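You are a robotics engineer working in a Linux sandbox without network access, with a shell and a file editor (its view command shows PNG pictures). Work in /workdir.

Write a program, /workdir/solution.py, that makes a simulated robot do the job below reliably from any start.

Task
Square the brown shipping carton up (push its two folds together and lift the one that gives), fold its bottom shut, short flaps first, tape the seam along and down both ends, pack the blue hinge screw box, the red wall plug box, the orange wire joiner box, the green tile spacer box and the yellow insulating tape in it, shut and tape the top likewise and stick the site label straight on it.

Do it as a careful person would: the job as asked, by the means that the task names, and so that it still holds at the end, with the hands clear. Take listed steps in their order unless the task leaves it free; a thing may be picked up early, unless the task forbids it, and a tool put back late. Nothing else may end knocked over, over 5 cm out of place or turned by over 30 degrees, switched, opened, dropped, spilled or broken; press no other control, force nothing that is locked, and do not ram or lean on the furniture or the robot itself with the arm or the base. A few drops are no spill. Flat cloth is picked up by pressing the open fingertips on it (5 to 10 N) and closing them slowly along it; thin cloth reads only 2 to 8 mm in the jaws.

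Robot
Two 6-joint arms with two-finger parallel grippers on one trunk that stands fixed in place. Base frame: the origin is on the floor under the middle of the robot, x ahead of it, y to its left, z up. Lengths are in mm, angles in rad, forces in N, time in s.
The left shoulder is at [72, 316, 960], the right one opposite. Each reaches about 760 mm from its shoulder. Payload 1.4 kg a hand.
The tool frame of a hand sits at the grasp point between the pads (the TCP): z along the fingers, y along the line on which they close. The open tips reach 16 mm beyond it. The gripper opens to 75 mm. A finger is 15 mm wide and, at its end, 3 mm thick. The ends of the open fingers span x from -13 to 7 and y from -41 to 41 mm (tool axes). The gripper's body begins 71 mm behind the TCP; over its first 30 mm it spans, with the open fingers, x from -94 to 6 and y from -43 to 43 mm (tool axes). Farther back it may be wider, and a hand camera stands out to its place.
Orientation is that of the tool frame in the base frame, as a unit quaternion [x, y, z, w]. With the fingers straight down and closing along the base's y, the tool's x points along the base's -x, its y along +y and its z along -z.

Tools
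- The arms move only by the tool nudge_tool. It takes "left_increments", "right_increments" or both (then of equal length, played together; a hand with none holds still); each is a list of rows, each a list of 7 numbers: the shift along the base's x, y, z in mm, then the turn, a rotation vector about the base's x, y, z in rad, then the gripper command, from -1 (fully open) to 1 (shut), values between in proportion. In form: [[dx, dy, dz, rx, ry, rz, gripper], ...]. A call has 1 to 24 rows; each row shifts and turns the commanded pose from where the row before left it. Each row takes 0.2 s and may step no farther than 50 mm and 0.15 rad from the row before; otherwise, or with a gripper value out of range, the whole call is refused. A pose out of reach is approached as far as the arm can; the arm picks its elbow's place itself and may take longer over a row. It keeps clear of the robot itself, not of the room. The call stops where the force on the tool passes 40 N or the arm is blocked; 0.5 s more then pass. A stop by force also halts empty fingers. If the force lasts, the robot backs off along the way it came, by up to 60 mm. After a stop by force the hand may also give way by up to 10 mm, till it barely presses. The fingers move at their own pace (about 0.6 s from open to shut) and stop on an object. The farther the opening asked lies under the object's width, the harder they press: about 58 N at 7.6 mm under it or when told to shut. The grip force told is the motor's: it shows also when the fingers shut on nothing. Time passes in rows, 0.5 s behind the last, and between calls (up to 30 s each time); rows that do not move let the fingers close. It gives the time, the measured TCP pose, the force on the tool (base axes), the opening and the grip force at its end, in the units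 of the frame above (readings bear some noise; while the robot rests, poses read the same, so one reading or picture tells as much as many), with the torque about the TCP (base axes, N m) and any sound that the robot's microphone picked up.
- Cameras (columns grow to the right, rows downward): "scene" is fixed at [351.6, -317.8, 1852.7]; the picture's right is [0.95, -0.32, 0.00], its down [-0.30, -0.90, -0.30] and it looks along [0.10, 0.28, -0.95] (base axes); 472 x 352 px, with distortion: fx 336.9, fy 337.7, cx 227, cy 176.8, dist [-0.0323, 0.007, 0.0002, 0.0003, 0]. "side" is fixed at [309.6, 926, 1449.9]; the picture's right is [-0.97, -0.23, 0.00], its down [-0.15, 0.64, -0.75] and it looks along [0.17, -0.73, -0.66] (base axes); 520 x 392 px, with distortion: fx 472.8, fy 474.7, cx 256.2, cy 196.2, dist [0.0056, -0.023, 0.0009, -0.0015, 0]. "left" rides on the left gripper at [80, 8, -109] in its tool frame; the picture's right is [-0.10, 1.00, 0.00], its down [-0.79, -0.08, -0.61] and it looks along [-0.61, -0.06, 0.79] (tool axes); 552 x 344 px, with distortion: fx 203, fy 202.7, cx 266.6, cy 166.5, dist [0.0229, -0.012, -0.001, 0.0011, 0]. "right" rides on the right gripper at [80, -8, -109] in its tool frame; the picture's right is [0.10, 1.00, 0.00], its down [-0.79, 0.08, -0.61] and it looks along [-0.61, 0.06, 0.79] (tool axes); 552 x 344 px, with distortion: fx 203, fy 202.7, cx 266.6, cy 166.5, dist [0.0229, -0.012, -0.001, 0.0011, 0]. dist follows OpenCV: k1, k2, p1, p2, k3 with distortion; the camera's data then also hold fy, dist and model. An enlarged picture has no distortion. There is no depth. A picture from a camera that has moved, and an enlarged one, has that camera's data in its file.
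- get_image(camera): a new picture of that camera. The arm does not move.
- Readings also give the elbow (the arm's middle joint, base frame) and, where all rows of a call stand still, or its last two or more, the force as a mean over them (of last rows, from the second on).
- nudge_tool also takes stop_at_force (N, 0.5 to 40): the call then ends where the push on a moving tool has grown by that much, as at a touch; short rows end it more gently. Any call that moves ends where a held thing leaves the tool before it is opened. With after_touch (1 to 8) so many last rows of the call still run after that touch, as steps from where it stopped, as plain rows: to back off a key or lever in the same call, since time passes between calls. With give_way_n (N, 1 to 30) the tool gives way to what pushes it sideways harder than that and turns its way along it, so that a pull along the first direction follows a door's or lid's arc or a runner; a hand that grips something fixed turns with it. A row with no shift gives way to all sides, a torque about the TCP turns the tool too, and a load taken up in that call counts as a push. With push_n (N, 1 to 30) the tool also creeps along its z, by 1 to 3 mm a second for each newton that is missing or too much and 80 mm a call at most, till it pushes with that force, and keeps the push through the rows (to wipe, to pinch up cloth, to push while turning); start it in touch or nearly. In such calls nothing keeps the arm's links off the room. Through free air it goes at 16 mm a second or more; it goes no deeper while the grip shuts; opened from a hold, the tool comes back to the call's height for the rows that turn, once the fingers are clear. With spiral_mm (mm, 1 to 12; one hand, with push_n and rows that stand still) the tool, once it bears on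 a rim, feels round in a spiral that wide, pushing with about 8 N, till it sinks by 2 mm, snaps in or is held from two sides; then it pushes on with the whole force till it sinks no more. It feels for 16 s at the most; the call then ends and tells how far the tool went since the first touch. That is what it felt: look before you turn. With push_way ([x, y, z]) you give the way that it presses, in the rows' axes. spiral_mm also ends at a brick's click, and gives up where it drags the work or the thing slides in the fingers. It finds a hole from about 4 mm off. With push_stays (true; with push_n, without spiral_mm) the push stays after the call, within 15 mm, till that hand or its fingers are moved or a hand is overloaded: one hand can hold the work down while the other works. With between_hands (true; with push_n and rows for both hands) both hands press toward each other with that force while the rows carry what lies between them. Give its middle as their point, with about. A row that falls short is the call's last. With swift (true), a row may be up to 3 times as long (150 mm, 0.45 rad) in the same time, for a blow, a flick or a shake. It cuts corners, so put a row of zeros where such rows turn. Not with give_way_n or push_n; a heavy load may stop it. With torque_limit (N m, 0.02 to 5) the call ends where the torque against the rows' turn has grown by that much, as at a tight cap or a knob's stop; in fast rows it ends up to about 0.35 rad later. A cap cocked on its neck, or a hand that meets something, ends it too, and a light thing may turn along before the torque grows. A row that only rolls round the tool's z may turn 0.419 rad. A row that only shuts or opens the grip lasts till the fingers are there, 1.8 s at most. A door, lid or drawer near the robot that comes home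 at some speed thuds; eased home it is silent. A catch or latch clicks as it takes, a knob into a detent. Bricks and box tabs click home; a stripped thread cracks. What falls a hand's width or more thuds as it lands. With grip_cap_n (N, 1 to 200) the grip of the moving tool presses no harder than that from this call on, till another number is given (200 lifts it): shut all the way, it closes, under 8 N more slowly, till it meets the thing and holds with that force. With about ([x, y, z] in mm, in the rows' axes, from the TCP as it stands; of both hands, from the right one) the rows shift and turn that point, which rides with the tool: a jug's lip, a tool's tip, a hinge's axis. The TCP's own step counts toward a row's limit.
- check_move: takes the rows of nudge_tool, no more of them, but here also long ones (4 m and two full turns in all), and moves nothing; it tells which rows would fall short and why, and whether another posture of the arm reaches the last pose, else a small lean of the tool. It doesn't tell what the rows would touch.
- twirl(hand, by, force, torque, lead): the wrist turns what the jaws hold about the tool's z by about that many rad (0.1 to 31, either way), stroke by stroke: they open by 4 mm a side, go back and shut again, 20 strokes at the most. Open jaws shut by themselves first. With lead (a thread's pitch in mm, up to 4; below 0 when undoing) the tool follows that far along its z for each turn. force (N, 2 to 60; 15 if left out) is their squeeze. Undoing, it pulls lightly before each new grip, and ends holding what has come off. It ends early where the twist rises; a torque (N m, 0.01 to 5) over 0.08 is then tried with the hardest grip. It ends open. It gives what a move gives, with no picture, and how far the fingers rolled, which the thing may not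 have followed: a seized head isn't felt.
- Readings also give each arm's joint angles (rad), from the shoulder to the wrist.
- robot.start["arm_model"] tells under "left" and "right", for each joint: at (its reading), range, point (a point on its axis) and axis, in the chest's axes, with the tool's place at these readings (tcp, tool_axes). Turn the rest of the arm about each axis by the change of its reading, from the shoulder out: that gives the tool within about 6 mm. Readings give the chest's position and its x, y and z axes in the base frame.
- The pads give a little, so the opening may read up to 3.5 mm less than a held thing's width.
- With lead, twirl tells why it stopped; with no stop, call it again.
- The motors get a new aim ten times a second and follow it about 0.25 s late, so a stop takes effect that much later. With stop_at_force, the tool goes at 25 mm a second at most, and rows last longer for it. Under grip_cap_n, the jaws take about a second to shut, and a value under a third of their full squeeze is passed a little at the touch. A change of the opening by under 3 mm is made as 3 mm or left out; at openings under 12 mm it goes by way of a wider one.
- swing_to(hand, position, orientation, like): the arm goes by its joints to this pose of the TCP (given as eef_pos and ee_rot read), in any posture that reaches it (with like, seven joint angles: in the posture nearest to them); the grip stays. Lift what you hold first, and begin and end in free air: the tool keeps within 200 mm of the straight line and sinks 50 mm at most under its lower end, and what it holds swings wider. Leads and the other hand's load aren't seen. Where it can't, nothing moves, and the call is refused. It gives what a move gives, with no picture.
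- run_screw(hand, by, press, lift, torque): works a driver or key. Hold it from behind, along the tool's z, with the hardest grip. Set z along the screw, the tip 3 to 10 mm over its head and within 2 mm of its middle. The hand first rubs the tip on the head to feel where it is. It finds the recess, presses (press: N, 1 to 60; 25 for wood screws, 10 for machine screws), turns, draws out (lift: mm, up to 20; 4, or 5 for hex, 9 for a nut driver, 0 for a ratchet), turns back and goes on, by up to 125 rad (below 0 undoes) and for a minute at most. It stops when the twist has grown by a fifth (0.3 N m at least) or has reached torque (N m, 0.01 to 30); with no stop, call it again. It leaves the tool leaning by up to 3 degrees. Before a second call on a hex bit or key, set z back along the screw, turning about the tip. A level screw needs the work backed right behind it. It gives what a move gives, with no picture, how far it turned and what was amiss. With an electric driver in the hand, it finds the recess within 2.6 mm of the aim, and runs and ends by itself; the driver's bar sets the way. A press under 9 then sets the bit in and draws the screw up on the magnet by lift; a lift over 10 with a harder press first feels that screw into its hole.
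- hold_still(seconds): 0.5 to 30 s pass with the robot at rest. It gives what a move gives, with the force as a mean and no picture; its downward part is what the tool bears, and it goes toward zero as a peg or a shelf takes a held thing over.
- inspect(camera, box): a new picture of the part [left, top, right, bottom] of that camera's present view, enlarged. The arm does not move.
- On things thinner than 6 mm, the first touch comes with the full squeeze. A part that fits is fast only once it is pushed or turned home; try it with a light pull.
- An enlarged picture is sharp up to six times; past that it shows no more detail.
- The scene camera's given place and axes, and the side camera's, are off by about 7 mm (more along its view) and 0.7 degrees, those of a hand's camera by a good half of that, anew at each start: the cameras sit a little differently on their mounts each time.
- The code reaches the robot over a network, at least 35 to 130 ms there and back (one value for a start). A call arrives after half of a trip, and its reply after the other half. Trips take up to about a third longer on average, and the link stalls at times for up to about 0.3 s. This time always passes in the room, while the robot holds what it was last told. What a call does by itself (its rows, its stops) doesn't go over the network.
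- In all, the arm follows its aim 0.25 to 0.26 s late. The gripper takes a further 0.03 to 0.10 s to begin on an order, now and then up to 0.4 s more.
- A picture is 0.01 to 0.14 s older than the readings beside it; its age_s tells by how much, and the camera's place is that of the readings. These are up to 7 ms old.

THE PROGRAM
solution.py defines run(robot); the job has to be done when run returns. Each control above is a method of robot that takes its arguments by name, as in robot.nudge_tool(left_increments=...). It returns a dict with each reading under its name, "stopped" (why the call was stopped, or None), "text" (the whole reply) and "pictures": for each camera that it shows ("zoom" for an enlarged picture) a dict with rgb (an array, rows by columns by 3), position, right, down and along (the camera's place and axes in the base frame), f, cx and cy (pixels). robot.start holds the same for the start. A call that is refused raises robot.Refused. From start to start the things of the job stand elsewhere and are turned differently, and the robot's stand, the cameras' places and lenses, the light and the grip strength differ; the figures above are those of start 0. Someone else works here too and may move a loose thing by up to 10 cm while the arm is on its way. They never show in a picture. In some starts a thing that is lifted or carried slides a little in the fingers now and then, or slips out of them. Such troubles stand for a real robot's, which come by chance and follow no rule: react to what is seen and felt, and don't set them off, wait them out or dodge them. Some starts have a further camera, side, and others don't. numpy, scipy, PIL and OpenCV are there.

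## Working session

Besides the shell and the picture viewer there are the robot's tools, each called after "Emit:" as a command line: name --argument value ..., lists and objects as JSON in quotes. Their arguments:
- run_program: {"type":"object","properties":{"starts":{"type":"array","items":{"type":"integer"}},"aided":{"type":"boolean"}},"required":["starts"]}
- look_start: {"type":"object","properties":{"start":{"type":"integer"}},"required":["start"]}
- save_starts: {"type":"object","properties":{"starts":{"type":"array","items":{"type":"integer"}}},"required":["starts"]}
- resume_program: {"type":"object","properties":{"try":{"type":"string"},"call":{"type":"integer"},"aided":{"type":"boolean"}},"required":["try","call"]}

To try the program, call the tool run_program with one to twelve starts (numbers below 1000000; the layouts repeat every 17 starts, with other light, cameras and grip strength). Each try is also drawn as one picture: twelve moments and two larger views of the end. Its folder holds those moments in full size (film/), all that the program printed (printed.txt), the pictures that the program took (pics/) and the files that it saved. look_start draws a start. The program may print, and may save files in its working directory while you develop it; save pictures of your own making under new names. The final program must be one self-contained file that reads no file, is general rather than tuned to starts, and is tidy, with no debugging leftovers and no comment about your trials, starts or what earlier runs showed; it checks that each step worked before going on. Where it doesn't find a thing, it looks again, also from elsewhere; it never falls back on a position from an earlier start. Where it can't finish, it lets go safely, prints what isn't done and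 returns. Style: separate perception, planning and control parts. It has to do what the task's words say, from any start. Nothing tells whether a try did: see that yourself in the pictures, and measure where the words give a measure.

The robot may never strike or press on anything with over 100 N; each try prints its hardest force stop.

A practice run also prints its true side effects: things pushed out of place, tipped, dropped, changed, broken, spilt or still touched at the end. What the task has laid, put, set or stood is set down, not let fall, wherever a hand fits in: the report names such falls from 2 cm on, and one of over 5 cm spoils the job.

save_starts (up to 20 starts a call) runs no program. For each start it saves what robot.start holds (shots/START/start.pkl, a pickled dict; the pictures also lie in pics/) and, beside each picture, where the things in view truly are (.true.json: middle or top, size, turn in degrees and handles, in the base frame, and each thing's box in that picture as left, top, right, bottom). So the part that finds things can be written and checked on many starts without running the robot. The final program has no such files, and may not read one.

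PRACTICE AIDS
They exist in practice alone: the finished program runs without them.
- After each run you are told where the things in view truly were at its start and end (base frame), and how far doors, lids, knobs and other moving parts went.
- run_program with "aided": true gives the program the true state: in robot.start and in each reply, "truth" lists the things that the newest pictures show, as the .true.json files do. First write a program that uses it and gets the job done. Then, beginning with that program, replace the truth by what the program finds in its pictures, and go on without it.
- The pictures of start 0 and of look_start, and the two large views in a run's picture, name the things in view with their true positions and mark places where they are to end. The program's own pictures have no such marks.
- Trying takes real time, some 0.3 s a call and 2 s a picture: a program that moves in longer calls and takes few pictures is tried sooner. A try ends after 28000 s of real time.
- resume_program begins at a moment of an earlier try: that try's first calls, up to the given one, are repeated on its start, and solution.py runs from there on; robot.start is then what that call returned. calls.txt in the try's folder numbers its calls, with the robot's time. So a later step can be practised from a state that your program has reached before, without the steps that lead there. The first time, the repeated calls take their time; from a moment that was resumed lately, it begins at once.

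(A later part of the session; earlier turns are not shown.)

View /workdir/runs/106_start128/film.png

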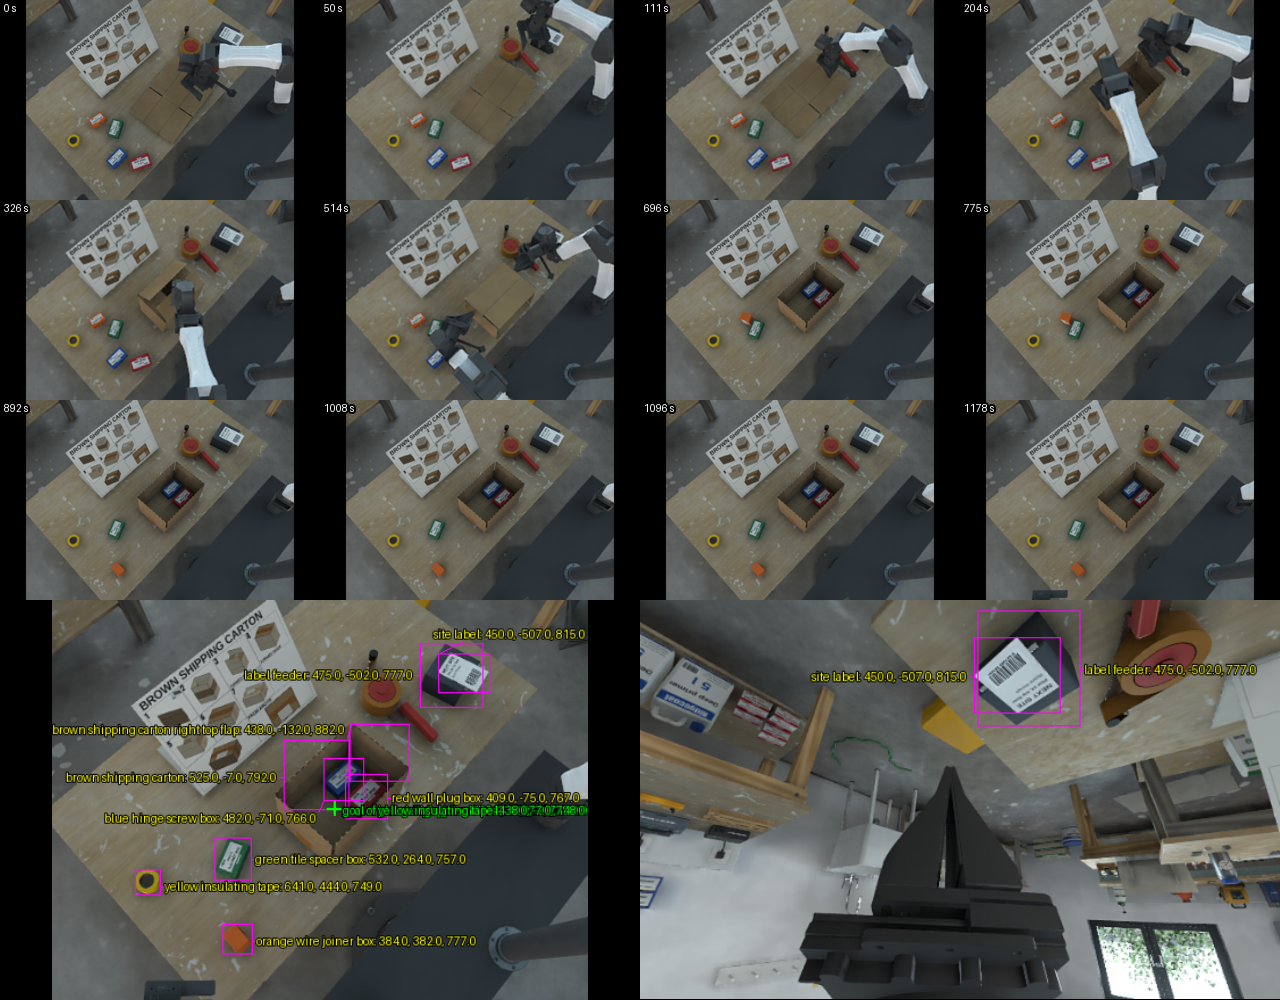

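```bash
cd /workdir; grep -n "^def \|^class " src/p_steps.py src/e_find.py src/k_poses.py | awk -F: '{printf "%s:%s:%s\n",$1,$2,$3}' | sed 's/src\///' | cut -c1-110
```

```text
p_steps.py:9:def find_flat_carton(views)
p_steps.py:15:def look_round(w)
p_steps.py:45:def things_found(w)
p_steps.py:52:def slide_flat_carton(w)
p_steps.py:66:def flat_carton_placed(w)
p_steps.py:73:def pin_lower_layer(w, carton, press)
p_steps.py:94:def opening_up(w, carton)
p_steps.py:102:def raise_wall(w, carton, start)
p_steps.py:118:def square_up(w)
p_steps.py:142:def squared(w)
p_steps.py:146:def stand_up(w)
p_steps.py:164:def standing(w)
p_steps.py:168:def carry_by_short_flaps(w, carton, target)
p_steps.py:182:def take_by_end_walls(w, K, x, z, press, turned=False)
p_steps.py:190:def pliable(carton)
p_steps.py:195:def put_on_site(w, site=SITE)
p_steps.py:210:def on_site(w)
p_steps.py:219:def swing_over(w)
p_steps.py:236:def swung_over(w)
p_steps.py:246:def fold_short_flap(w, hand)
p_steps.py:262:def short_flap_folded(w, hand)
p_steps.py:266:def hold_short_flaps_down(arms, K)
p_steps.py:275:def fold_long_flaps(w)
p_steps.py:318:def long_flaps_folded(w)
p_steps.py:328:def note_gun_held(w, held)
p_steps.py:333:def measure_gun(w)
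p_steps.py:343:def survey_gun(w)
p_steps.py:367:def sight_gun(w)
p_steps.py:385:def grip_handle(w, grip, opening, force)
p_steps.py:397:def carry_gun(w, grip, opening, held, release, lying)
p_steps.py:419:def push_gun(w, start, end, lying)
p_steps.py:426:def move_gun(w)
p_steps.py:438:def gun_ready(w)
p_steps.py:448:def take_gun(w)
p_steps.py:462:def gun_in_hand(w)
p_steps.py:466:def roll(w, K, *stations, step=12.0, **slant)
p_steps.py:471:def tape_right_half(w, carton, K, held)
p_steps.py:490:def tape_left_half(w, carton, K, held)
p_steps.py:513:def put_gun_back(w)
p_steps.py:526:def tape_shut(w)
p_steps.py:543:def taped(w)
p_steps.py:559:def note_goods(w, chart, misfit=WELL_SEEN)
p_steps.py:571:def search_goods(w, goods)
p_steps.py:577:def approach_goods(w, goods, planner)
p_steps.py:607:def pick_up(w, goods, plan)
p_steps.py:620:def set_down(w, goods, places)
p_steps.py:652:def move_goods(w, goods, planner)
p_steps.py:660:def pack(w, goods)
p_steps.py:673:def packed(w, goods)
p_steps.py:688:def sight_label(w)
p_steps.py:701:def peel_label(w, place)
p_steps.py:720:def straightened(w, place)
p_steps.py:731:def dab_label(w, place, *spots)
p_steps.py:736:def lay_label(w, place)
p_steps.py:759:def stick_label(w)
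p_steps.py:774:def labelled(w)
e_find.py:11:def best_of(fits)
e_find.py:15:def long_way(patch)
e_find.py:20:def find_goods(chart, goods)
e_find.py:29:def shows_goods(view, carton, goods)
e_find.py:36:def find_gun_by_hub(chart)
e_find.py:49:def gun_colours(chart)
e_find.py:59:def gun_overlay(chart, colours, gun)
e_find.py:66:def climb(score, steps, trials)
e_find.py:73:def match_gun(chart, colours, starts)
e_find.py:92:def find_fallen_gun(chart)
e_find.py:104:def find_gun(chart)
e_find.py:109:def raised_guns(gun, eye)
e_find.py:119:def find_leaning_gun(charts)
e_find.py:148:def find_held_gun(chart, expected)
e_find.py:154:def white_patches(chart, area)
e_find.py:161:def find_label(chart)
e_find.py:167:def find_hanging_label(chart, plane)
e_find.py:173:def find_board(chart)
e_find.py:187:def tape_cells(K, hand)
e_find.py:193:def shows_tape(view, K, cells)
k_poses.py:16:def touch(frame, point, axes, force=(0, 0, 0), tip=TIP)
k_poses.py:21:def flap_axes(flap, angle)
k_poses.py:26:def on_flap(flap, angle, out, gap=0.0, y=0.0)
k_poses.py:33:def flat_site(room, arms)
k_poses.py:53:def on_flat_carton(carton, hand, height, force=(0, 0, 0))
k_poses.py:59:def wedge(carton, x, z, force=(0, 0, 0))
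k_poses.py:64:def at_right_fold(carton, y, z, force=(0, 0, 0), lean=0.2)
k_poses.py:68:def raising_wall(carton, angle, force=(0, 0, 0))
k_poses.py:74:def on_top_flap(K, bend)
k_poses.py:80:def astride_top_flap(K)
k_poses.py:84:def before_top_flap(K)
k_poses.py:88:def tipping_up(carton)
k_poses.py:99:def on_standing_flap(carton, hand)
k_poses.py:104:def on_end_wall(K, hand, x, z, gap=0.0, press=0.0, lift=0.0, pitch=8, azimuth=68)
k_poses.py:110:def end_wall_slant(space, K, x, z)
k_poses.py:119:def stopping(K, hand, gap=0.0, press=0.0)
k_poses.py:124:def on_short_flap(K, hand, angle, gap=2.0, push=0.0)
k_poses.py:131:def folding_short_flap(K, hand, angle)
k_poses.py:137:def bridging(K, height, press=0.0)
k_poses.py:144:def on_far_flap_end(K, angle, bending=False)
k_poses.py:152:def on_far_flap(K, angle, gap=3.0, press=0.0, pull=0.0)
k_poses.py:156:def on_near_flap(K, angle, gap=3.0, press=0.0)
k_poses.py:161:def folding_near_flap(K, angle)
k_poses.py:170:def palm(K, x, y, azimuth, height=0.0, force=(0, 0, 0))
k_poses.py:194:def gun_grip(gun)
k_poses.py:198:def room_beside_handle(room, gun, opening)
k_poses.py:202:def opening_for_gun(room, gun)
k_poses.py:207:def gun_place(room, gun)
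k_poses.py:218:def hand_ease(arm, pose, opening, boxes, other_arm)
k_poses.py:224:def plan_carrying_gun(arm, room, home, other_arm, failed)
k_poses.py:256:def plan_pushing_gun(arm, room, home, other_arm)
k_poses.py:277:def tilting_gun(lying, pivot, slope, pitch, borne)
k_poses.py:283:def hoisting_gun(gun)
k_poses.py:288:def lowering_gun(home, held)
k_poses.py:297:def seam_frame(carton, half, passes)
k_poses.py:302:def rolling(K, held, y, z, lean, force=(0, 0, 0), azimuth=0.0, skew=0.0)
k_poses.py:310:def left_end_skew(space, left_joints, K, held)
k_poses.py:321:def label_place(K)
k_poses.py:325:def on_label_end(label, x, z, azimuth, pitch=18.0, back=0.0)
k_poses.py:330:def label_approach(space, feeder, place)
k_poses.py:341:def on_label(label, x, y, z, press=0.0)
k_poses.py:358:def slots(room, goods)
k_poses.py:366:def headroom(carton, goods, place)
k_poses.py:371:def goods_balls(goods)
k_poses.py:379:def grips(goods)
k_poses.py:387:def setting_down(space, goods, grip, places)
k_poses.py:394:def plan_taking(arm, room, goods, places, failed)
k_poses.py:412:def over_flaps(carton)
k_poses.py:417:def clearing(room, goods)
k_poses.py:425:def neighbours(room, goods)
k_poses.py:431:def plan_moving_aside(arm, room, goods, failed)
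k_poses.py:435:def plan_packing(arm, room, goods, failed)
```

```bash
cd /workdir && sed -n 552,687p src/p_steps.py; sed -n 346,441p src/k_poses.py
```

```text
    w.untaped = [hand for hand in ('right', 'left') if carton.upper != FOLDED or not shown(hand)]
    return not w.untaped


# ======================================================================================
# CONTROL: packing
# ======================================================================================
def note_goods(w, chart, misfit=WELL_SEEN):
    """Notes those of the things yet to be packed that the chart shows on the table, and gives them; a glimpse will do near a known place."""
    room, seen = w.room, {}
    for goods in (goods for goods in GOODS if goods not in room.packed):
        found = find_goods(chart, goods)
        glimpsed = found.misfit < 2.5 * WELL_SEEN and goods in room.goods and 15 < norm(found.pose.p - room.goods[goods].p) < 110
        if (found.misfit < misfit or glimpsed) and not room.carton.covers(found.pose.p):
            seen[goods] = found.pose
    room.goods.update(seen)
    return seen


def search_goods(w, goods):
    """Looks for a thing all over the left side of the table; True if it is found."""
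    w.room.goods.pop(goods, None)
    return any(goods in note_goods(w, Chart(views, *AREA['left'], TABLE_Z), 2 * WELL_SEEN) for views in w.sweep('left'))


def approach_goods(w, goods, planner):
    """Brings the open hand over a thing and looks at it, till it and its neighbours are where they were expected; gives the plan."""
    w.arms.grip({'left': 75})
    if w.failed_picks and goods in w.room.goods:
        w.face('left', w.room.goods[goods] * lattice(220, 220))
        note_goods(w, w.eyes.chart('left', w.room.goods[goods].p, 220))
    for look in range(5):
        require(goods in w.room.goods or search_goods(w, goods), 'the %s is not to be found' % goods.name)
        expected, plan = dict(w.room.goods), planner(w.arms.model['left'], w.room, goods, w.failed_picks)
        aimed, hover = expected[goods], plan.pick.backed(HOVER)
        from_hover = look < 3 and (hover * w.arms.model['left'].mount).p[2] > aimed.p[2] + 80  # else the camera would look along the table
        if from_hover:
            w.travel('left', hover)
        else:
            w.face('left', aimed * lattice(130, 130))
        chart = w.eyes.chart('left', aimed.p, 220)
        note_goods(w, chart)
        pose, misfit = find_goods(chart, goods)
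        crowded = look < 2 and any(norm(w.room.goods[other].p - expected.get(other, aimed).p) > 15 for other in neighbours(w.room, goods))
        if pose and not crowded and norm(pose.p - aimed.p) < 10 and (goods.round or abs(wrap(pose.yaw - aimed.yaw, 180)) < 6):
            if not from_hover:
                w.travel('left', hover)
            return plan._replace(pick=plan.pick.moved((pose.p - aimed.p) * (misfit < WELL_SEEN)))
        if misfit < 2 * WELL_SEEN:
            w.room.goods[goods] = pose
        else:
            del w.room.goods[goods]
    raise Trouble('the %s is not to be made out from the hand' % goods.name)


def pick_up(w, goods, plan):
    arms, (_, width, height) = w.arms, goods.size
    arms.go('left', plan.pick.backed(35), step=15)
    arms.go_on('left', [plan.pick], step=12)
    require(norm(arms.read('left').p - plan.pick.p) < 10, 'the fingers do not get round the %s' % goods.name)
    arms.grip({'left': 0}, cap=14, rows=5)
    require(height - 6 < arms.width('left') < width + 7, 'the %s is not between the fingers' % goods.name)
    held = plan.grip.inv()
    arms.load['left'] = Load(held, placed(goods_balls(goods), held), held.p, 1.0, goods)
    del w.room.goods[goods]
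    arms.go('left', [plan.pick.moved(8 * Z), plan.pick.backed(50).moved(8 * Z)], step=15)


def set_down(w, goods, places):
    """Lowers the held thing till it rests. To the table it comes aslant, which lays it flat if it has swung down between the fingers."""
    arms, room, grip = w.arms, w.room, w.arms.load['left'].pose.inv()
    opened = Space(arms.model['left'], hand_balls(goods.size[1] + SPARE), room.boxes())
    pose, _, place = setting_down(opened, goods, grip, places)
    inside = room.carton.covers(place.p)
    rise, drift = (238, 0) if inside else (90, math.copysign(6, -grip.p[0]) * place.R[:, 0])
    way = w.space('left').way_up(pose.moved(2 * Z), rise, drift)
    w.travel('left', way[-1], room.boxes() + [over_flaps(room.carton)])
    arms.go('left', way[:4:-1], step=16)
    arms.go_on('left', way[4::-1], step=12)
    require(arms.width('left') > 10, 'the %s has slipped from the fingers' % goods.name)
    if arms.read('left').p[2] > pose.p[2] + 7:
        arms.shift('left', -min(14, arms.read('left').p[2] - pose.p[2]) * Z, step=7)
    short = arms.read('left').p[2] - pose.p[2]
    if short > 15:
        way = way[min(round(short / 12), 6):]
        if not (inside and room.stopped_short[goods] and short < headroom(room.carton, goods, place)):
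            room.stopped_short[goods] += inside
            arms.go('left', way, step=20)
            raise Trouble('the %s does not go down into its place' % goods.name)
        place = place.moved(short * Z)
        arms.go('left', way[0], step=12)
    arms.load['left'] = None
    if inside:
        room.packed[goods] = room.carton.pose.inv() * place
    else:
        room.goods[goods] = place
    arms.grip({'left': arms.width('left') + SPARE + 2}, rows=2)
    arms.go('left', way[1:], step=20, loose=True)


def move_goods(w, goods, planner):
    plan = approach_goods(w, goods, planner)
    w.failed_picks.append(plan.pick)
    pick_up(w, goods, plan)
    w.failed_picks.clear()
    set_down(w, goods, plan.places)


def pack(w, goods):
    """Sets a thing into the carton. What is still in the hand is first laid on the table, to be taken anew; a carton that is astray
    is brought back, and a neighbour that seems to be in the way is moved off."""
    carton, load = w.carton(), w.arms.load['left']
    if load:
        set_down(w, load.goods, clearing(w.room, load.goods))
    if norm(SITE - carton[:2]) > 50 or abs(carton.yaw) > 12:
        w.try_out(PLACING)
    if len(w.failed_picks) in (3, 5) and neighbours(w.room, goods):
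        move_goods(w, neighbours(w.room, goods)[0], plan_moving_aside)
    move_goods(w, goods, plan_packing)


def packed(w, goods):
    """Whether the thing shows inside the carton or, having been left there, nowhere else."""
    room = w.room
    if w.arms.load['left'] or goods in room.goods:
        return False
    carton, left_at = w.carton(), room.packed.pop(goods, None)
    spots = left_at * (corners((30, 20, 0)) + goods.size[2] / 2 * Z) if left_at else corners((110, 170, 0))
    if shows_goods(w.see('left', carton.pose * spots), carton, goods) or left_at and not search_goods(w, goods):
        room.packed[goods] = left_at or slots(room, goods)[0]
    return goods in room.packed


# ======================================================================================
# CONTROL: the label
# ======================================================================================
# PLANNING: packing
# ======================================================================================
FLOOR = 2 * CARD - TOP  # height of the carton's floor in its frame
SPARE = 8               # by how much the fingers open to let go
HOVER = 70              # from how far the hand takes its last look at a thing
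# The boxes lie two by two on the floor; the roll lies on either pair. Each spot is x, y and the height of what is under it.
SPOTS = dict(zip(GOODS, ([(46, -70, 0)], [(-30, -68, 0)], [(46, 34, 0)], [(-29, 35, 0)], [(8, 15, 36), (8, -40, 40), (8, -60, 40)])))

# grip: the tool in the thing's frame; pick: the tool's pose; places: where the thing may go
Taking = collections.namedtuple('Taking', 'ease grip pick places')


def slots(room, goods):
    """The poses, in the carton's frame, that a thing may be packed in: its own or, if it will not go down there, on top of a box."""
    tops = [(*pose.p[:2], other.size[2]) for other, pose in room.packed.items() if pose.p[2] < FLOOR + 30]
    failures = room.stopped_short[goods]
    spots = [tops[failures % len(tops)]] if failures > 1 and tops else SPOTS[goods]
    return [level_pose(x, y, FLOOR + under + goods.size[2] / 2, 90) for x, y, under in spots]


def headroom(carton, goods, place):
    """How much higher than its place a thing may rest without hindering the flaps."""
    return min(45, SHORT_HINGE - 8 - (carton.pose.inv() * place.p)[2] - goods.size[2] / 2)


def goods_balls(goods):
    length, width, height = goods.size
    if goods.round:
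        return np.column_stack([ring((0, 0, 0), (length - height) / 2)[::3], np.full(11, height / 2)])
    ends = corners(vec(length, width, height) - 8)
    return np.vstack([beads(a, b, 4, 15) for a, b in zip(ends[:4], ends[4:])])


def grips(goods):
    """Ways to hold a thing across its width, from above, each with how awkward it is."""
    height = goods.size[2]
    for tilt, along in itertools.product((-3, 0, 5, 10, 15, 20, 25, 30, 40, 50), (0,) if goods.round else (-26, -13, 0, 13, 26)):
        rise = max(height / 2 - 3 - tilt / 10, 20 - height / 2 + 6 * sin(abs(tilt)))
        yield abs(tilt) / 15 + abs(along) / 20, Pose((along, 0, rise), heading(90 - tilt, 180))


def setting_down(space, goods, grip, places):
    """The easiest tool pose that sets a thing down at one of the places, if need be tipped on its lower edge; its ease and the place."""
    poses = [((place * Pose(R=rot(X, lean))).moved(goods.size[1] / 2 * sin(abs(lean)) * Z) * grip, lean, place)
             for place in places for lean in (0, -6, 6, -12, 12, -18, 18)]
    return max(((pose, space.ease(pose, 7) - abs(lean) / 12, place) for pose, lean, place in poses), key=lambda way: way[1])


def plan_taking(arm, room, goods, places, failed):
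    """Of the grips that suit setting a thing down at one of the places, the best for taking it, and unlike picks that have failed."""
    boxes, lying = room.boxes(without=(goods,)), room.goods[goods]
    picking, placing = Space(arm, hand_balls(75), boxes), Space(arm, hand_balls(goods.size[1] + SPARE), boxes)
    options = [(setting_down(placing, goods, grip, places)[1], strain, grip) for strain, grip in grips(goods)]
    least, plans = max(option[0] for option in options) - 4, []
    for place_ease, strain, grip in options:
        for turn, lean in itertools.product(range(0, 360, 20 if goods.round else 180), (0, -8, 8, -16, 16, -24, 24)):
            if place_ease > least:
                pick = lying * Pose(R=rot(Z, turn) @ rot(X, lean)) * grip
                lowest = min((pick * vec(-3, side, 16))[2] for side in (-39, 39))
                pick = pick.moved(max(0, TABLE_Z + 4 - lowest) * Z)
                ease = min(picking.ease(pick, 7), picking.ease(pick.backed(HOVER), 7)) - lean ** 2 / (20 if goods.round else 80)
                ease -= 3 * sum(norm(pick.p - other.p) < 15 and pick.angle_to(other) < 12 for other in failed)
                plans.append((ease + place_ease - strain, Taking(ease, grip, pick, places)))
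    return max(plans, key=lambda plan: plan[0])[1]


def over_flaps(carton):
    """The space over the standing flaps that a carried thing keeps out of, since it may hang lower than it was taken."""
    return Box(carton.pose * Pose((LONG_HINGE + FLAP) * Z), (2 * FLANK, 2 * END, 80))


def clearing(room, goods):
    """Poses at a free spot of the table near the left arm, where a thing can be set down to take it anew."""
    others = Obstacles(room.boxes(without=(goods,)))
    spots = [vec(x, y, TABLE_Z + goods.size[2] / 2) for x in range(420, 560, 20) for y in range(220, 420, 20)]
    spot = max(spots, key=lambda spot: min(105, others.clearance(np.append(spot, 0)[None])) - norm(spot[:2] - (440, 300)) / 20)
    return [level_pose(*spot, yaw) for yaw in (180, 150, 210)]


def neighbours(room, goods):
    """The things on the table that lie near enough to one to hinder the fingers, the nearest first."""
    apart = {other: norm(pose.p - room.goods[goods].p) for other, pose in room.goods.items() if other != goods} if goods in room.goods else {}
    return sorted((other for other in apart if apart[other] < 110), key=apart.get)


def plan_moving_aside(arm, room, goods, failed):
    return plan_taking(arm, room, goods, clearing(room, goods), failed)


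def plan_packing(arm, room, goods, failed):
    """How to take a thing, and where to put it: in the carton or, if no grip suits that, nearer on the table."""
    direct = plan_taking(arm, room, goods, [room.carton.pose * slot for slot in slots(room, goods)], failed)
    roundabout = direct if direct.ease > 0 else plan_moving_aside(arm, room, goods, failed)
    plan = roundabout if roundabout.ease > direct.ease + 3 else direct
    require(plan.ease > -20, 'the %s is out of reach' % goods.name)
    return plan
```

```bash
cd /workdir && sed -n 1,35p src/e_find.py; cat src/c_things.py; cat src/f_edges.py
```

```text
# ======================================================================================
# PERCEPTION: things on the table, by their coloured outlines
# ======================================================================================
Sighting = collections.namedtuple('Sighting', 'pose misfit')
NOT_SEEN = Sighting(None, math.inf)
WELL_SEEN = 3.0  # misfit in mm up to which a sighting is trusted


def best_of(fits):
    return min((Sighting(*f) for f in fits), key=lambda s: s.misfit, default=NOT_SEEN)


def long_way(patch):
    _, (a, b), angle = cv2.minAreaRect(patch)
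    return angle if a > b else angle + 90


def find_goods(chart, goods):
    """Tries the full colour and a paler one, for faces that glare."""
    (length, width, height), (low, high, saturation) = goods.size, goods.colour
    shape = np.vstack([ring((0, 0, s * height / 2), length / 2) for s in (-1, 1)]) if goods.round else corners(goods.size)
    patches = [p for share in (1, 0.75) for p in chart.patches(chart.coloured(low, high, share * saturation), 0.3 * length * width)[:5]]
    return best_of(chart.fit([(shape, p)], Pose((TABLE_Z + height / 2) * Z), long_way(p) + (vec(0) if goods.round else vec(0, -35, 35, 90)))
                   for p in patches if cv2.contourArea(p) < 4.5 * length * width)


def shows_goods(view, carton, goods):
    """Whether a thing's colour shows inside the open carton."""
    chart = Chart([view], carton.pose.p[:2] - 130, carton.pose.p[:2] + 130, TABLE_Z + 45)
    patches = chart.patches(chart.coloured(*goods.colour), 0.15 * goods.size[0] * goods.size[1])
    return any(carton.covers(np.append(patch.mean(0), 0)) for patch in patches)




# ======================================================================================
# MODELS: the things of the job
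# ======================================================================================
TABLE_Z = 740.0
TABLE = Box(Pose((600, 0, TABLE_Z - 50)), (900, 2000, 100))

CARD = 3.5                            # thickness of the carton's board
INNER_L, INNER_W = 120.0, 85.0        # from the carton's middle to the inside of its walls
LONG_HINGE, SHORT_HINGE = 51.0, 47.0  # from the carton's middle to the flap creases
FLAP, TAPE = 86.0, 48.0               # their widths
HALF_L, HALF_W = INNER_L + CARD / 2, INNER_W + CARD / 2
TOP, END, FLANK = LONG_HINGE + CARD / 2, INNER_L + CARD, INNER_W + CARD
NEAR, FAR, LEFT, RIGHT = range(4)     # the walls and their flaps
INWARD = (X, -X, -Y, Y)
UP, FOLDED = (0, 0, 0, 0), (90, 90, 90, 90)
FLAT = -88.0                          # shear of the carton that is not yet squared up


class Carton(collections.namedtuple('Carton', 'x y yaw lying shear upper lower')):
    """The carton, resting at x, y. Its frame has x across the seam, y along it and z toward the upper flaps.

    The upper flaps are those that are worked on. Lying, the carton rests on its near wall and has them
    toward the robot. Shear is the slant of the short walls.
    """

    def but(self, **changes):
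        return self._replace(**changes)

    def with_flaps(self, angles):
        return self.but(upper=tuple(angles.get(flap, angle) for flap, angle in enumerate(self.upper)))

    @property
    def depth(self):
        """From the middle down to the lower end."""
        return TOP if self.lower == FOLDED else LONG_HINGE + FLAP - 1

    @property
    def ground(self):
        return level_pose(self.x, self.y, TABLE_Z, self.yaw)

    @property
    def pose(self):
        if self.lying:
            return self.ground * Pose((0, INNER_W * sin(self.shear), CARD + INNER_W * cos(self.shear)), rot(Y, -90))
        return self.ground.moved(self.depth * Z)

    def covers(self, point):
        """Whether a point is in the standing carton, or straight over or under it."""
        return bool(np.all(np.abs(self.ground.inv() * point)[:2] < (FLANK, END)))

    def boxes(self):
        pose, across, boxes = self.pose, rot(Z, self.shear) @ X, []
        walls = ((-INNER_W * across, -X, INNER_L, LONG_HINGE), (INNER_W * across, X, INNER_L, LONG_HINGE),
                 (INNER_L * Y, np.cross(Z, across), INNER_W, SHORT_HINGE), (-INNER_L * Y, np.cross(across, Z), INNER_W, SHORT_HINGE))
        for (middle, out, span, hinge), upper, lower in zip(walls, self.upper, self.lower):
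            wall = pose * Pose(middle + out * CARD / 2, np.column_stack([out, np.cross(Z, out), Z]))
            boxes.append(Box(wall, (CARD, 2 * (span + CARD * cos(self.shear)), 2 * hinge)))
            for up, angle in ((1, upper), (-1, lower)):
                boxes.append(Box(wall * Pose(up * hinge * Z, rot(Y, -up * angle)) * Pose(up * FLAP / 2 * Z), (CARD, 2 * span - 5, FLAP)))
        return boxes

    def tape(self):
        """Thin boxes for the tape that keeps a shut end shut."""
        parts = [((0, 0, TOP), (TAPE, 2 * END, 2))] + [((0, s * END, TOP - 30), (TAPE, 2, 60)) for s in (-1, 1)]
        shut = [up for up, flaps in ((1, self.upper), (-1, self.lower)) if flaps == FOLDED]
        return [Box(self.pose * Pose(vec(1, 1, up) * middle), size) for up in shut for middle, size in parts]


Goods = collections.namedtuple('Goods', 'name size colour round')  # a colour is (hue from, hue to, least saturation)
GOODS = (Goods('blue hinge screw box', (90, 52, 38), (105, 125, 100), False),
         Goods('red wall plug box', (95, 55, 40), (-10, 4, 100), False),
         Goods('orange wire joiner box', (75, 48, 36), (5, 16, 135), False),
         Goods('green tile spacer box', (85, 54, 34), (50, 95, 60), False),
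         Goods('yellow insulating tape', (56, 56, 19), (18, 36, 135), True))

# The tape gun's frame sits in the middle of its handle: x toward the roller, z along the roll's axis.
GUN_Z, GUN_WEIGHT, GUN_RED = 769.0, 3.9, (-8, 7, 100)
HANDLE, HANDLE_TOP, HUB, HUB_RADIUS = (130, 22, 34), (130, 22, 24), vec(123, 25.5, 26), 36.0
ROLLER, GUN_MASS_CENTRE, GUN_TOE = vec(231, -34, 0), vec(111, 14, 0), vec(241, -1, -29)
RED, BROWN, STEEL = range(3)
GUN_PARTS = ((RED, np.vstack([corners(vec(*HANDLE) - cut) for cut in ((0, 6, 10), (6, 0, 10), (6, 8, 2))])),  # handle
             (BROWN, prism(ring(HUB, 53)[::2], -24, 24)), (BROWN, prism(((172, 44), (217, -38), (226, -44)), -24, 24)),  # roll, strip
             (RED, prism(ring(HUB, 37)[::2], 25)), (RED, prism(ring(HUB, 37)[::2], -25)),  # hub
             (STEEL, prism(((50, -12), (50, 40), (154, 40), (238, -30), (230, -39)), -29, -26)))  # plate
GUN_HULL = np.vstack([points for _, points in GUN_PARTS] + [prism(ring(ROLLER, 14)[::4], -24, 24), prism(ring(HUB, 10)[::4], 27)])
GUN_BALLS = np.vstack([beads((-60, 0, 0), (60, 0, 0), 13, 12), beads(ROLLER - 20 * Z, ROLLER + 20 * Z, 12, 10),
                       beads((211, -26, -27), (66, 0, -27), 6, 12)] +
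                      [np.column_stack([ring((*HUB[:2], z), 43)[::2], np.full(16, 14)]) for z in (-14, 14)])
GUN_RESTS = ((0, 0), (90, 6.7), (180, 3.7), (-90, 21), (-90, -47))  # the rolls and slopes at which it rests on a table
GUN_HELD = Pose((23, 0, 13), rot(Y, -18))  # about how it hangs in the right hand's tool frame

# The label's frame has x along it, away from the free end that overhangs the feeder.
LABEL, LABEL_Z = (114, 76, 0.2), 815.0


def hanging_label(droop):
    """Points on the edges of a label that is held by its free end, at height zero, and whose other end slopes down by `droop`."""
    slopes = np.radians(np.interp(np.linspace(0, 1, 12), (0.1, 0.45, 1), (22, 0.85 * droop, droop)))
    x, z = LABEL[0] / 12 * np.cumsum([np.append(0, np.cos(slopes)), np.append(0, -np.sin(slopes))], 1)
    return np.array([(a - x[-1] / 2, side * (LABEL[1] - 3) / 2, b) for a, b in zip(x, z) for side in (-1, 1)])


def resting_gun(roll, slope):
    """The gun on the table under the origin, rolled about its handle; unrolled, it lies on its plate."""
    R = rot(Y, -slope) @ rot(X, roll)
    return Pose((TABLE_Z - (GUN_HULL @ R[2]).min()) * Z, R)


def roll_of(gun):
    return 90 * round(deg(math.atan2(gun.R[2, 1], gun.R[2, 2])) / 90) % 360


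def across_handle(gun):
    """The handle's width as seen from above."""
    return HANDLE[2] if roll_of(gun) % 180 else HANDLE[1]


class Room:
    """Where the things were last seen; packed goods in the carton's frame. What is in a hand or not yet found is left out."""

    def __init__(self):
        self.carton = self.gun = self.feeder = self.board = None
        self.goods, self.packed = {}, {}
        self.stopped_short = collections.Counter()  # how often each thing has not gone down into its place
        self.gun_zone = None  # a box round wherever a fallen gun may reach, till it has been made out

    def boxes(self, without=()):
        boxes = [Box(pose, goods.size) for goods, pose in self.goods.items() if goods not in without]
        if self.carton and 'carton' not in without:
            boxes += self.carton.boxes() + [Box(self.carton.pose * pose, goods.size) for goods, pose in self.packed.items()]
        if self.gun and 'gun' not in without:
            boxes += [] if 'handle' in without else [Box(self.gun, HANDLE)]
            boxes += [Box(self.gun * Pose((152, -14, 0)), (182, 66, 58)), Box(self.gun * Pose((63, 12, -27)), (22, 48, 4))]
            boxes += [Box(self.gun * level_pose(*HUB[:2], 0, yaw), (110, 44, 58)) for yaw in (0, 45, 90, 135)]
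        if self.gun_zone:
            boxes.append(self.gun_zone)
        if self.feeder and 'feeder' not in without:
            boxes.append(Box(self.feeder * Pose((28, 0, -39)), (120, 118, 75)))
        if self.board:
            boxes.append(Box(self.board * Pose(R=rot(Y, 30)) * Pose((10, 0, 150)), (20, 440, 300)))
        return boxes


# ======================================================================================
# PERCEPTION: the carton, by its edges
# ======================================================================================
def box_edges(boxes, piece):
    """The boxes' longer edges in short pieces: their two ends, and a point just outside each."""
    pieces = []
    for box in boxes:
        for a, b, c in ((0, 1, 2), (1, 2, 0), (2, 0, 1)):
            if box.half[a] > 10:
                cuts = np.linspace(-box.half[a], box.half[a], max(1, round(2 * box.half[a] / piece)) + 1)
                local = np.zeros((4, len(cuts) - 1, 3, 3))
                local[..., a] = np.column_stack([cuts[:-1], cuts[1:], (cuts[:-1] + cuts[1:]) / 2])
                local[..., b] = vec(1, 1, -1, -1)[:, None, None] * (box.half[b] + vec(0, 0, 0.4))
                local[..., c] = vec(1, -1, 1, -1)[:, None, None] * (box.half[c] + vec(0, 0, 0.4))
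                pieces.append(box.pose * local.reshape(-1, 3, 3))
    return np.vstack(pieces)


def in_sight(eye, points, boxes, balls):
    """Which points neither the boxes nor the balls hide from the eye."""
    free = np.ones(len(points), bool)
    for box in boxes:
        start, way = (points - box.pose.p) @ box.pose.R, (eye - points) @ box.pose.R + 1e-9
        ends = np.stack([(-box.half - start) / way, (box.half - start) / way])
        enter, leave = ends.min(0).max(1), ends.max(0).min(1)
        free &= (enter > leave) | (leave < 0) | (enter > 1)
    if balls is not None:
        far = np.linalg.norm(points - eye, axis=1)[:, None]
        offset = balls[:, :3] - eye
        along = (points - eye) / far @ offset.T
        free &= ~((along > 0) & (along < far) & ((offset ** 2).sum(1) - along ** 2 < (balls[:, 3] + 3) ** 2)).any(1)
    return free


def edge_profiles(view, ends, normals, reach):
    """For each piece of edge, how much of an edge the picture shows at each half pixel across it."""
    picture = cv2.GaussianBlur(np.log(view.rgb.astype(np.float32) + 10), (0, 0), 0.6)
    along = np.linspace(0.12, 0.88, 9)[:, None, None]
    across = np.arange(-2 * reach - 1, 2 * reach + 2)[:, None] / 2
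    spots = (ends[:, None, None, 0] * (1 - along) + ends[:, None, None, 1] * along + normals[:, None, None] * across).astype(np.float32)
    rows = spots.reshape(-1, len(across), 2)
    colours = cv2.remap(picture, rows[..., 0], rows[..., 1], cv2.INTER_LINEAR, borderMode=cv2.BORDER_REPLICATE)
    colours = colours.reshape(*spots.shape[:3], 3)
    slope = np.median(colours[:, :, 2:] - colours[:, :, :-2], axis=1)
    strength = np.abs(slope.mean(-1)) + np.abs(slope[..., 0] - slope[..., 2])
    return strength / (strength + 0.03)


def fit_edges(views, build, start, spread, hidden=None, piece=28.0):
    """Parameters for which the boxes that `build` makes of them lie on the pictures' edges.

    Also gives how far, from 0 to 1, the edges in sight stand out from the pictures' grain.
    """
    x, start, spread = np.array(start, float), np.array(start, float), np.array(spread, float)
    rng = np.random.default_rng(0)
    for scale in (1.0, 0.4, 0.15, 0.05):
        boxes, tables, slopes = build(x), [], []
        pieces = box_edges(boxes, piece)
        nudged = [box_edges(build(x + d), piece)[:, 2] for d in np.diag(0.01 * spread)]
        for view in views:
            pixels = view.project(pieces)
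            way = pixels[:, 1] - pixels[:, 0]
            length = np.linalg.norm(way, axis=1) + 1e-9
            keep = view.inside(pixels, 2).all(1) & (length > 5) & (pieces[:, 2, 2] > TABLE_Z - 2)
            keep &= ((pieces[:, 2] - view.pose.p) @ view.pose.R[:, 2] > 30) & in_sight(view.pose.p, pieces[:, 2], boxes, hidden)
            if keep.any():
                normals = (way[:, ::-1] * (1, -1) / length[:, None])[keep]
                slope = scale * np.column_stack([((view.project(n[keep]) - pixels[keep, 2]) * normals).sum(1) * 100 for n in nudged])
                tables.append((view, pixels[keep, :2], normals))
                slopes.append(slope)
        if not tables:
            return x, 0.0
        slopes = np.vstack(slopes)
        reach = int(min(120, 8 + 2.5 * np.linalg.norm(slopes, axis=1).max()))
        profiles = np.vstack([edge_profiles(*t, reach) for t in tables])
        mean, deviation, rows = np.zeros(len(x)), np.ones(len(x)), np.arange(len(profiles))
        for _ in range(12):
            blur = max(0.6, 0.25 * np.median(np.linalg.norm(slopes * deviation, axis=1)))
            table = cv2.GaussianBlur(profiles, (0, 1), 2 * blur) - cv2.blur(profiles, (int(16 * blur) + 25, 1))
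            trials = mean + deviation * rng.normal(size=(2500, len(x)))
            columns = np.clip(2 * (trials @ slopes.T + reach), 0, 4 * reach).round().astype(int)
            score = table[rows, columns].mean(1) - 0.001 * (((x + scale * spread * trials - start) / spread) ** 2).sum(1)
            elite = trials[np.argsort(score)[-60:]]
            mean, deviation = elite.mean(0), 0.3 * deviation + 0.7 * elite.std(0)
        x = x + scale * spread * mean
    near = profiles[rows[:, None], np.clip(2 * (slopes @ mean + reach)[:, None] + np.arange(-16, 17), 0, 4 * reach).round().astype(int)]
    grain = np.median(near)
    return x, float(np.clip(2 * (near[:, 14:19].max(1) - grain) / (1 - grain), 0, 1).mean())


def fit_carton(views, guess, hidden=None, spread=24):
    """The carton near a guess, and how well it fits: 1 or more is a clear fit. `spread` is in mm and degrees."""
    flat, rigid = guess.shear == FLAT, guess.lying or guess.upper == FOLDED
    start = (guess.x, guess.y, guess.yaw) + (() if flat else (guess.shear,) if rigid else (guess.shear, *guess.upper))
    slant = 0.5 if FOLDED in (guess.upper, guess.lower) else 2 + abs(guess.shear) / 8 if guess.lying else spread / 2
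    spreads = (spread, spread, spread / 4, slant) + tuple(spread / 2 if abs(angle) > 5 else 2 for angle in guess.upper)

    def carton(x):
        return guess.but(x=x[0], y=x[1], yaw=x[2], shear=FLAT if flat else x[3], upper=tuple(x[4:]) or guess.upper)

    x, score = fit_edges(views, lambda x: carton(x).boxes() + carton(x).tape(), start, spreads[:len(start)], hidden)
    found = carton(x).but(upper=FOLDED) if min(carton(x).upper[:2]) > 70 else carton(x)
    odd = min(found.upper[:2]) < 70 < max(found.upper[:2]) - 10  # no long flap stays down by itself
    return found, score / (0.68 if flat else 0.73 if rigid else 0.8) - 0.15 * odd


def search_carton(views, guesses, hidden, reach):
    """The carton in one of the guessed states, but turned, and shifted by up to about `reach`."""
    best = None, 0.0
    for i in range(1, (reach // 24) ** 2 + 1):
        far, turn = 26 * math.sqrt(i), 25 * (i % 3 - 1) * (i > 7)
        starts = [guess.but(x=guess.x + far * cos(137.5 * i), y=guess.y + far * sin(137.5 * i), yaw=guess.yaw + turn) for guess in guesses]
        best = max([best] + [fit_carton(views, start, hidden) for start in starts], key=lambda fit: fit[1])
        if best[1] > 1.05:
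            break
    return best[0]


def guess_flat_carton(chart):
    """The flat carton, roughly, from the two dark slots between its flaps."""
    grey = np.log(chart.rgb.mean(-1, dtype=np.float32) + 10)
    card = cv2.blur(chart.coloured(8, 30, 45).astype(np.float32), (21, 21)) > 0.6
    dark = cv2.blur(np.minimum(cv2.morphologyEx(grey, cv2.MORPH_BLACKHAT, disc(6 / chart.step)), 0.5) * card, (3, 3))
    along = np.arange(-132, 133, 6)
    weights = np.where(np.abs(along) > LONG_HINGE, 1.0, -0.7)
    guesses = []
    for yaw in range(-40, 41, 2):
        shifts = np.outer(along / chart.step, (cos(yaw), sin(yaw))).round().astype(int)
        score = sum(w * np.roll(dark, -s[::-1], (0, 1)) for w, s in zip(weights, shifts))
        row, column = np.unravel_index(np.argmax(score), score.shape)
        guesses.append((score[row, column], (*chart.points[row, column], yaw)))
    slots = level_pose(*max(guesses)[1])
    return Carton(*(slots * (50 * Y))[:2], slots.yaw, True, FLAT, UP, UP)
```

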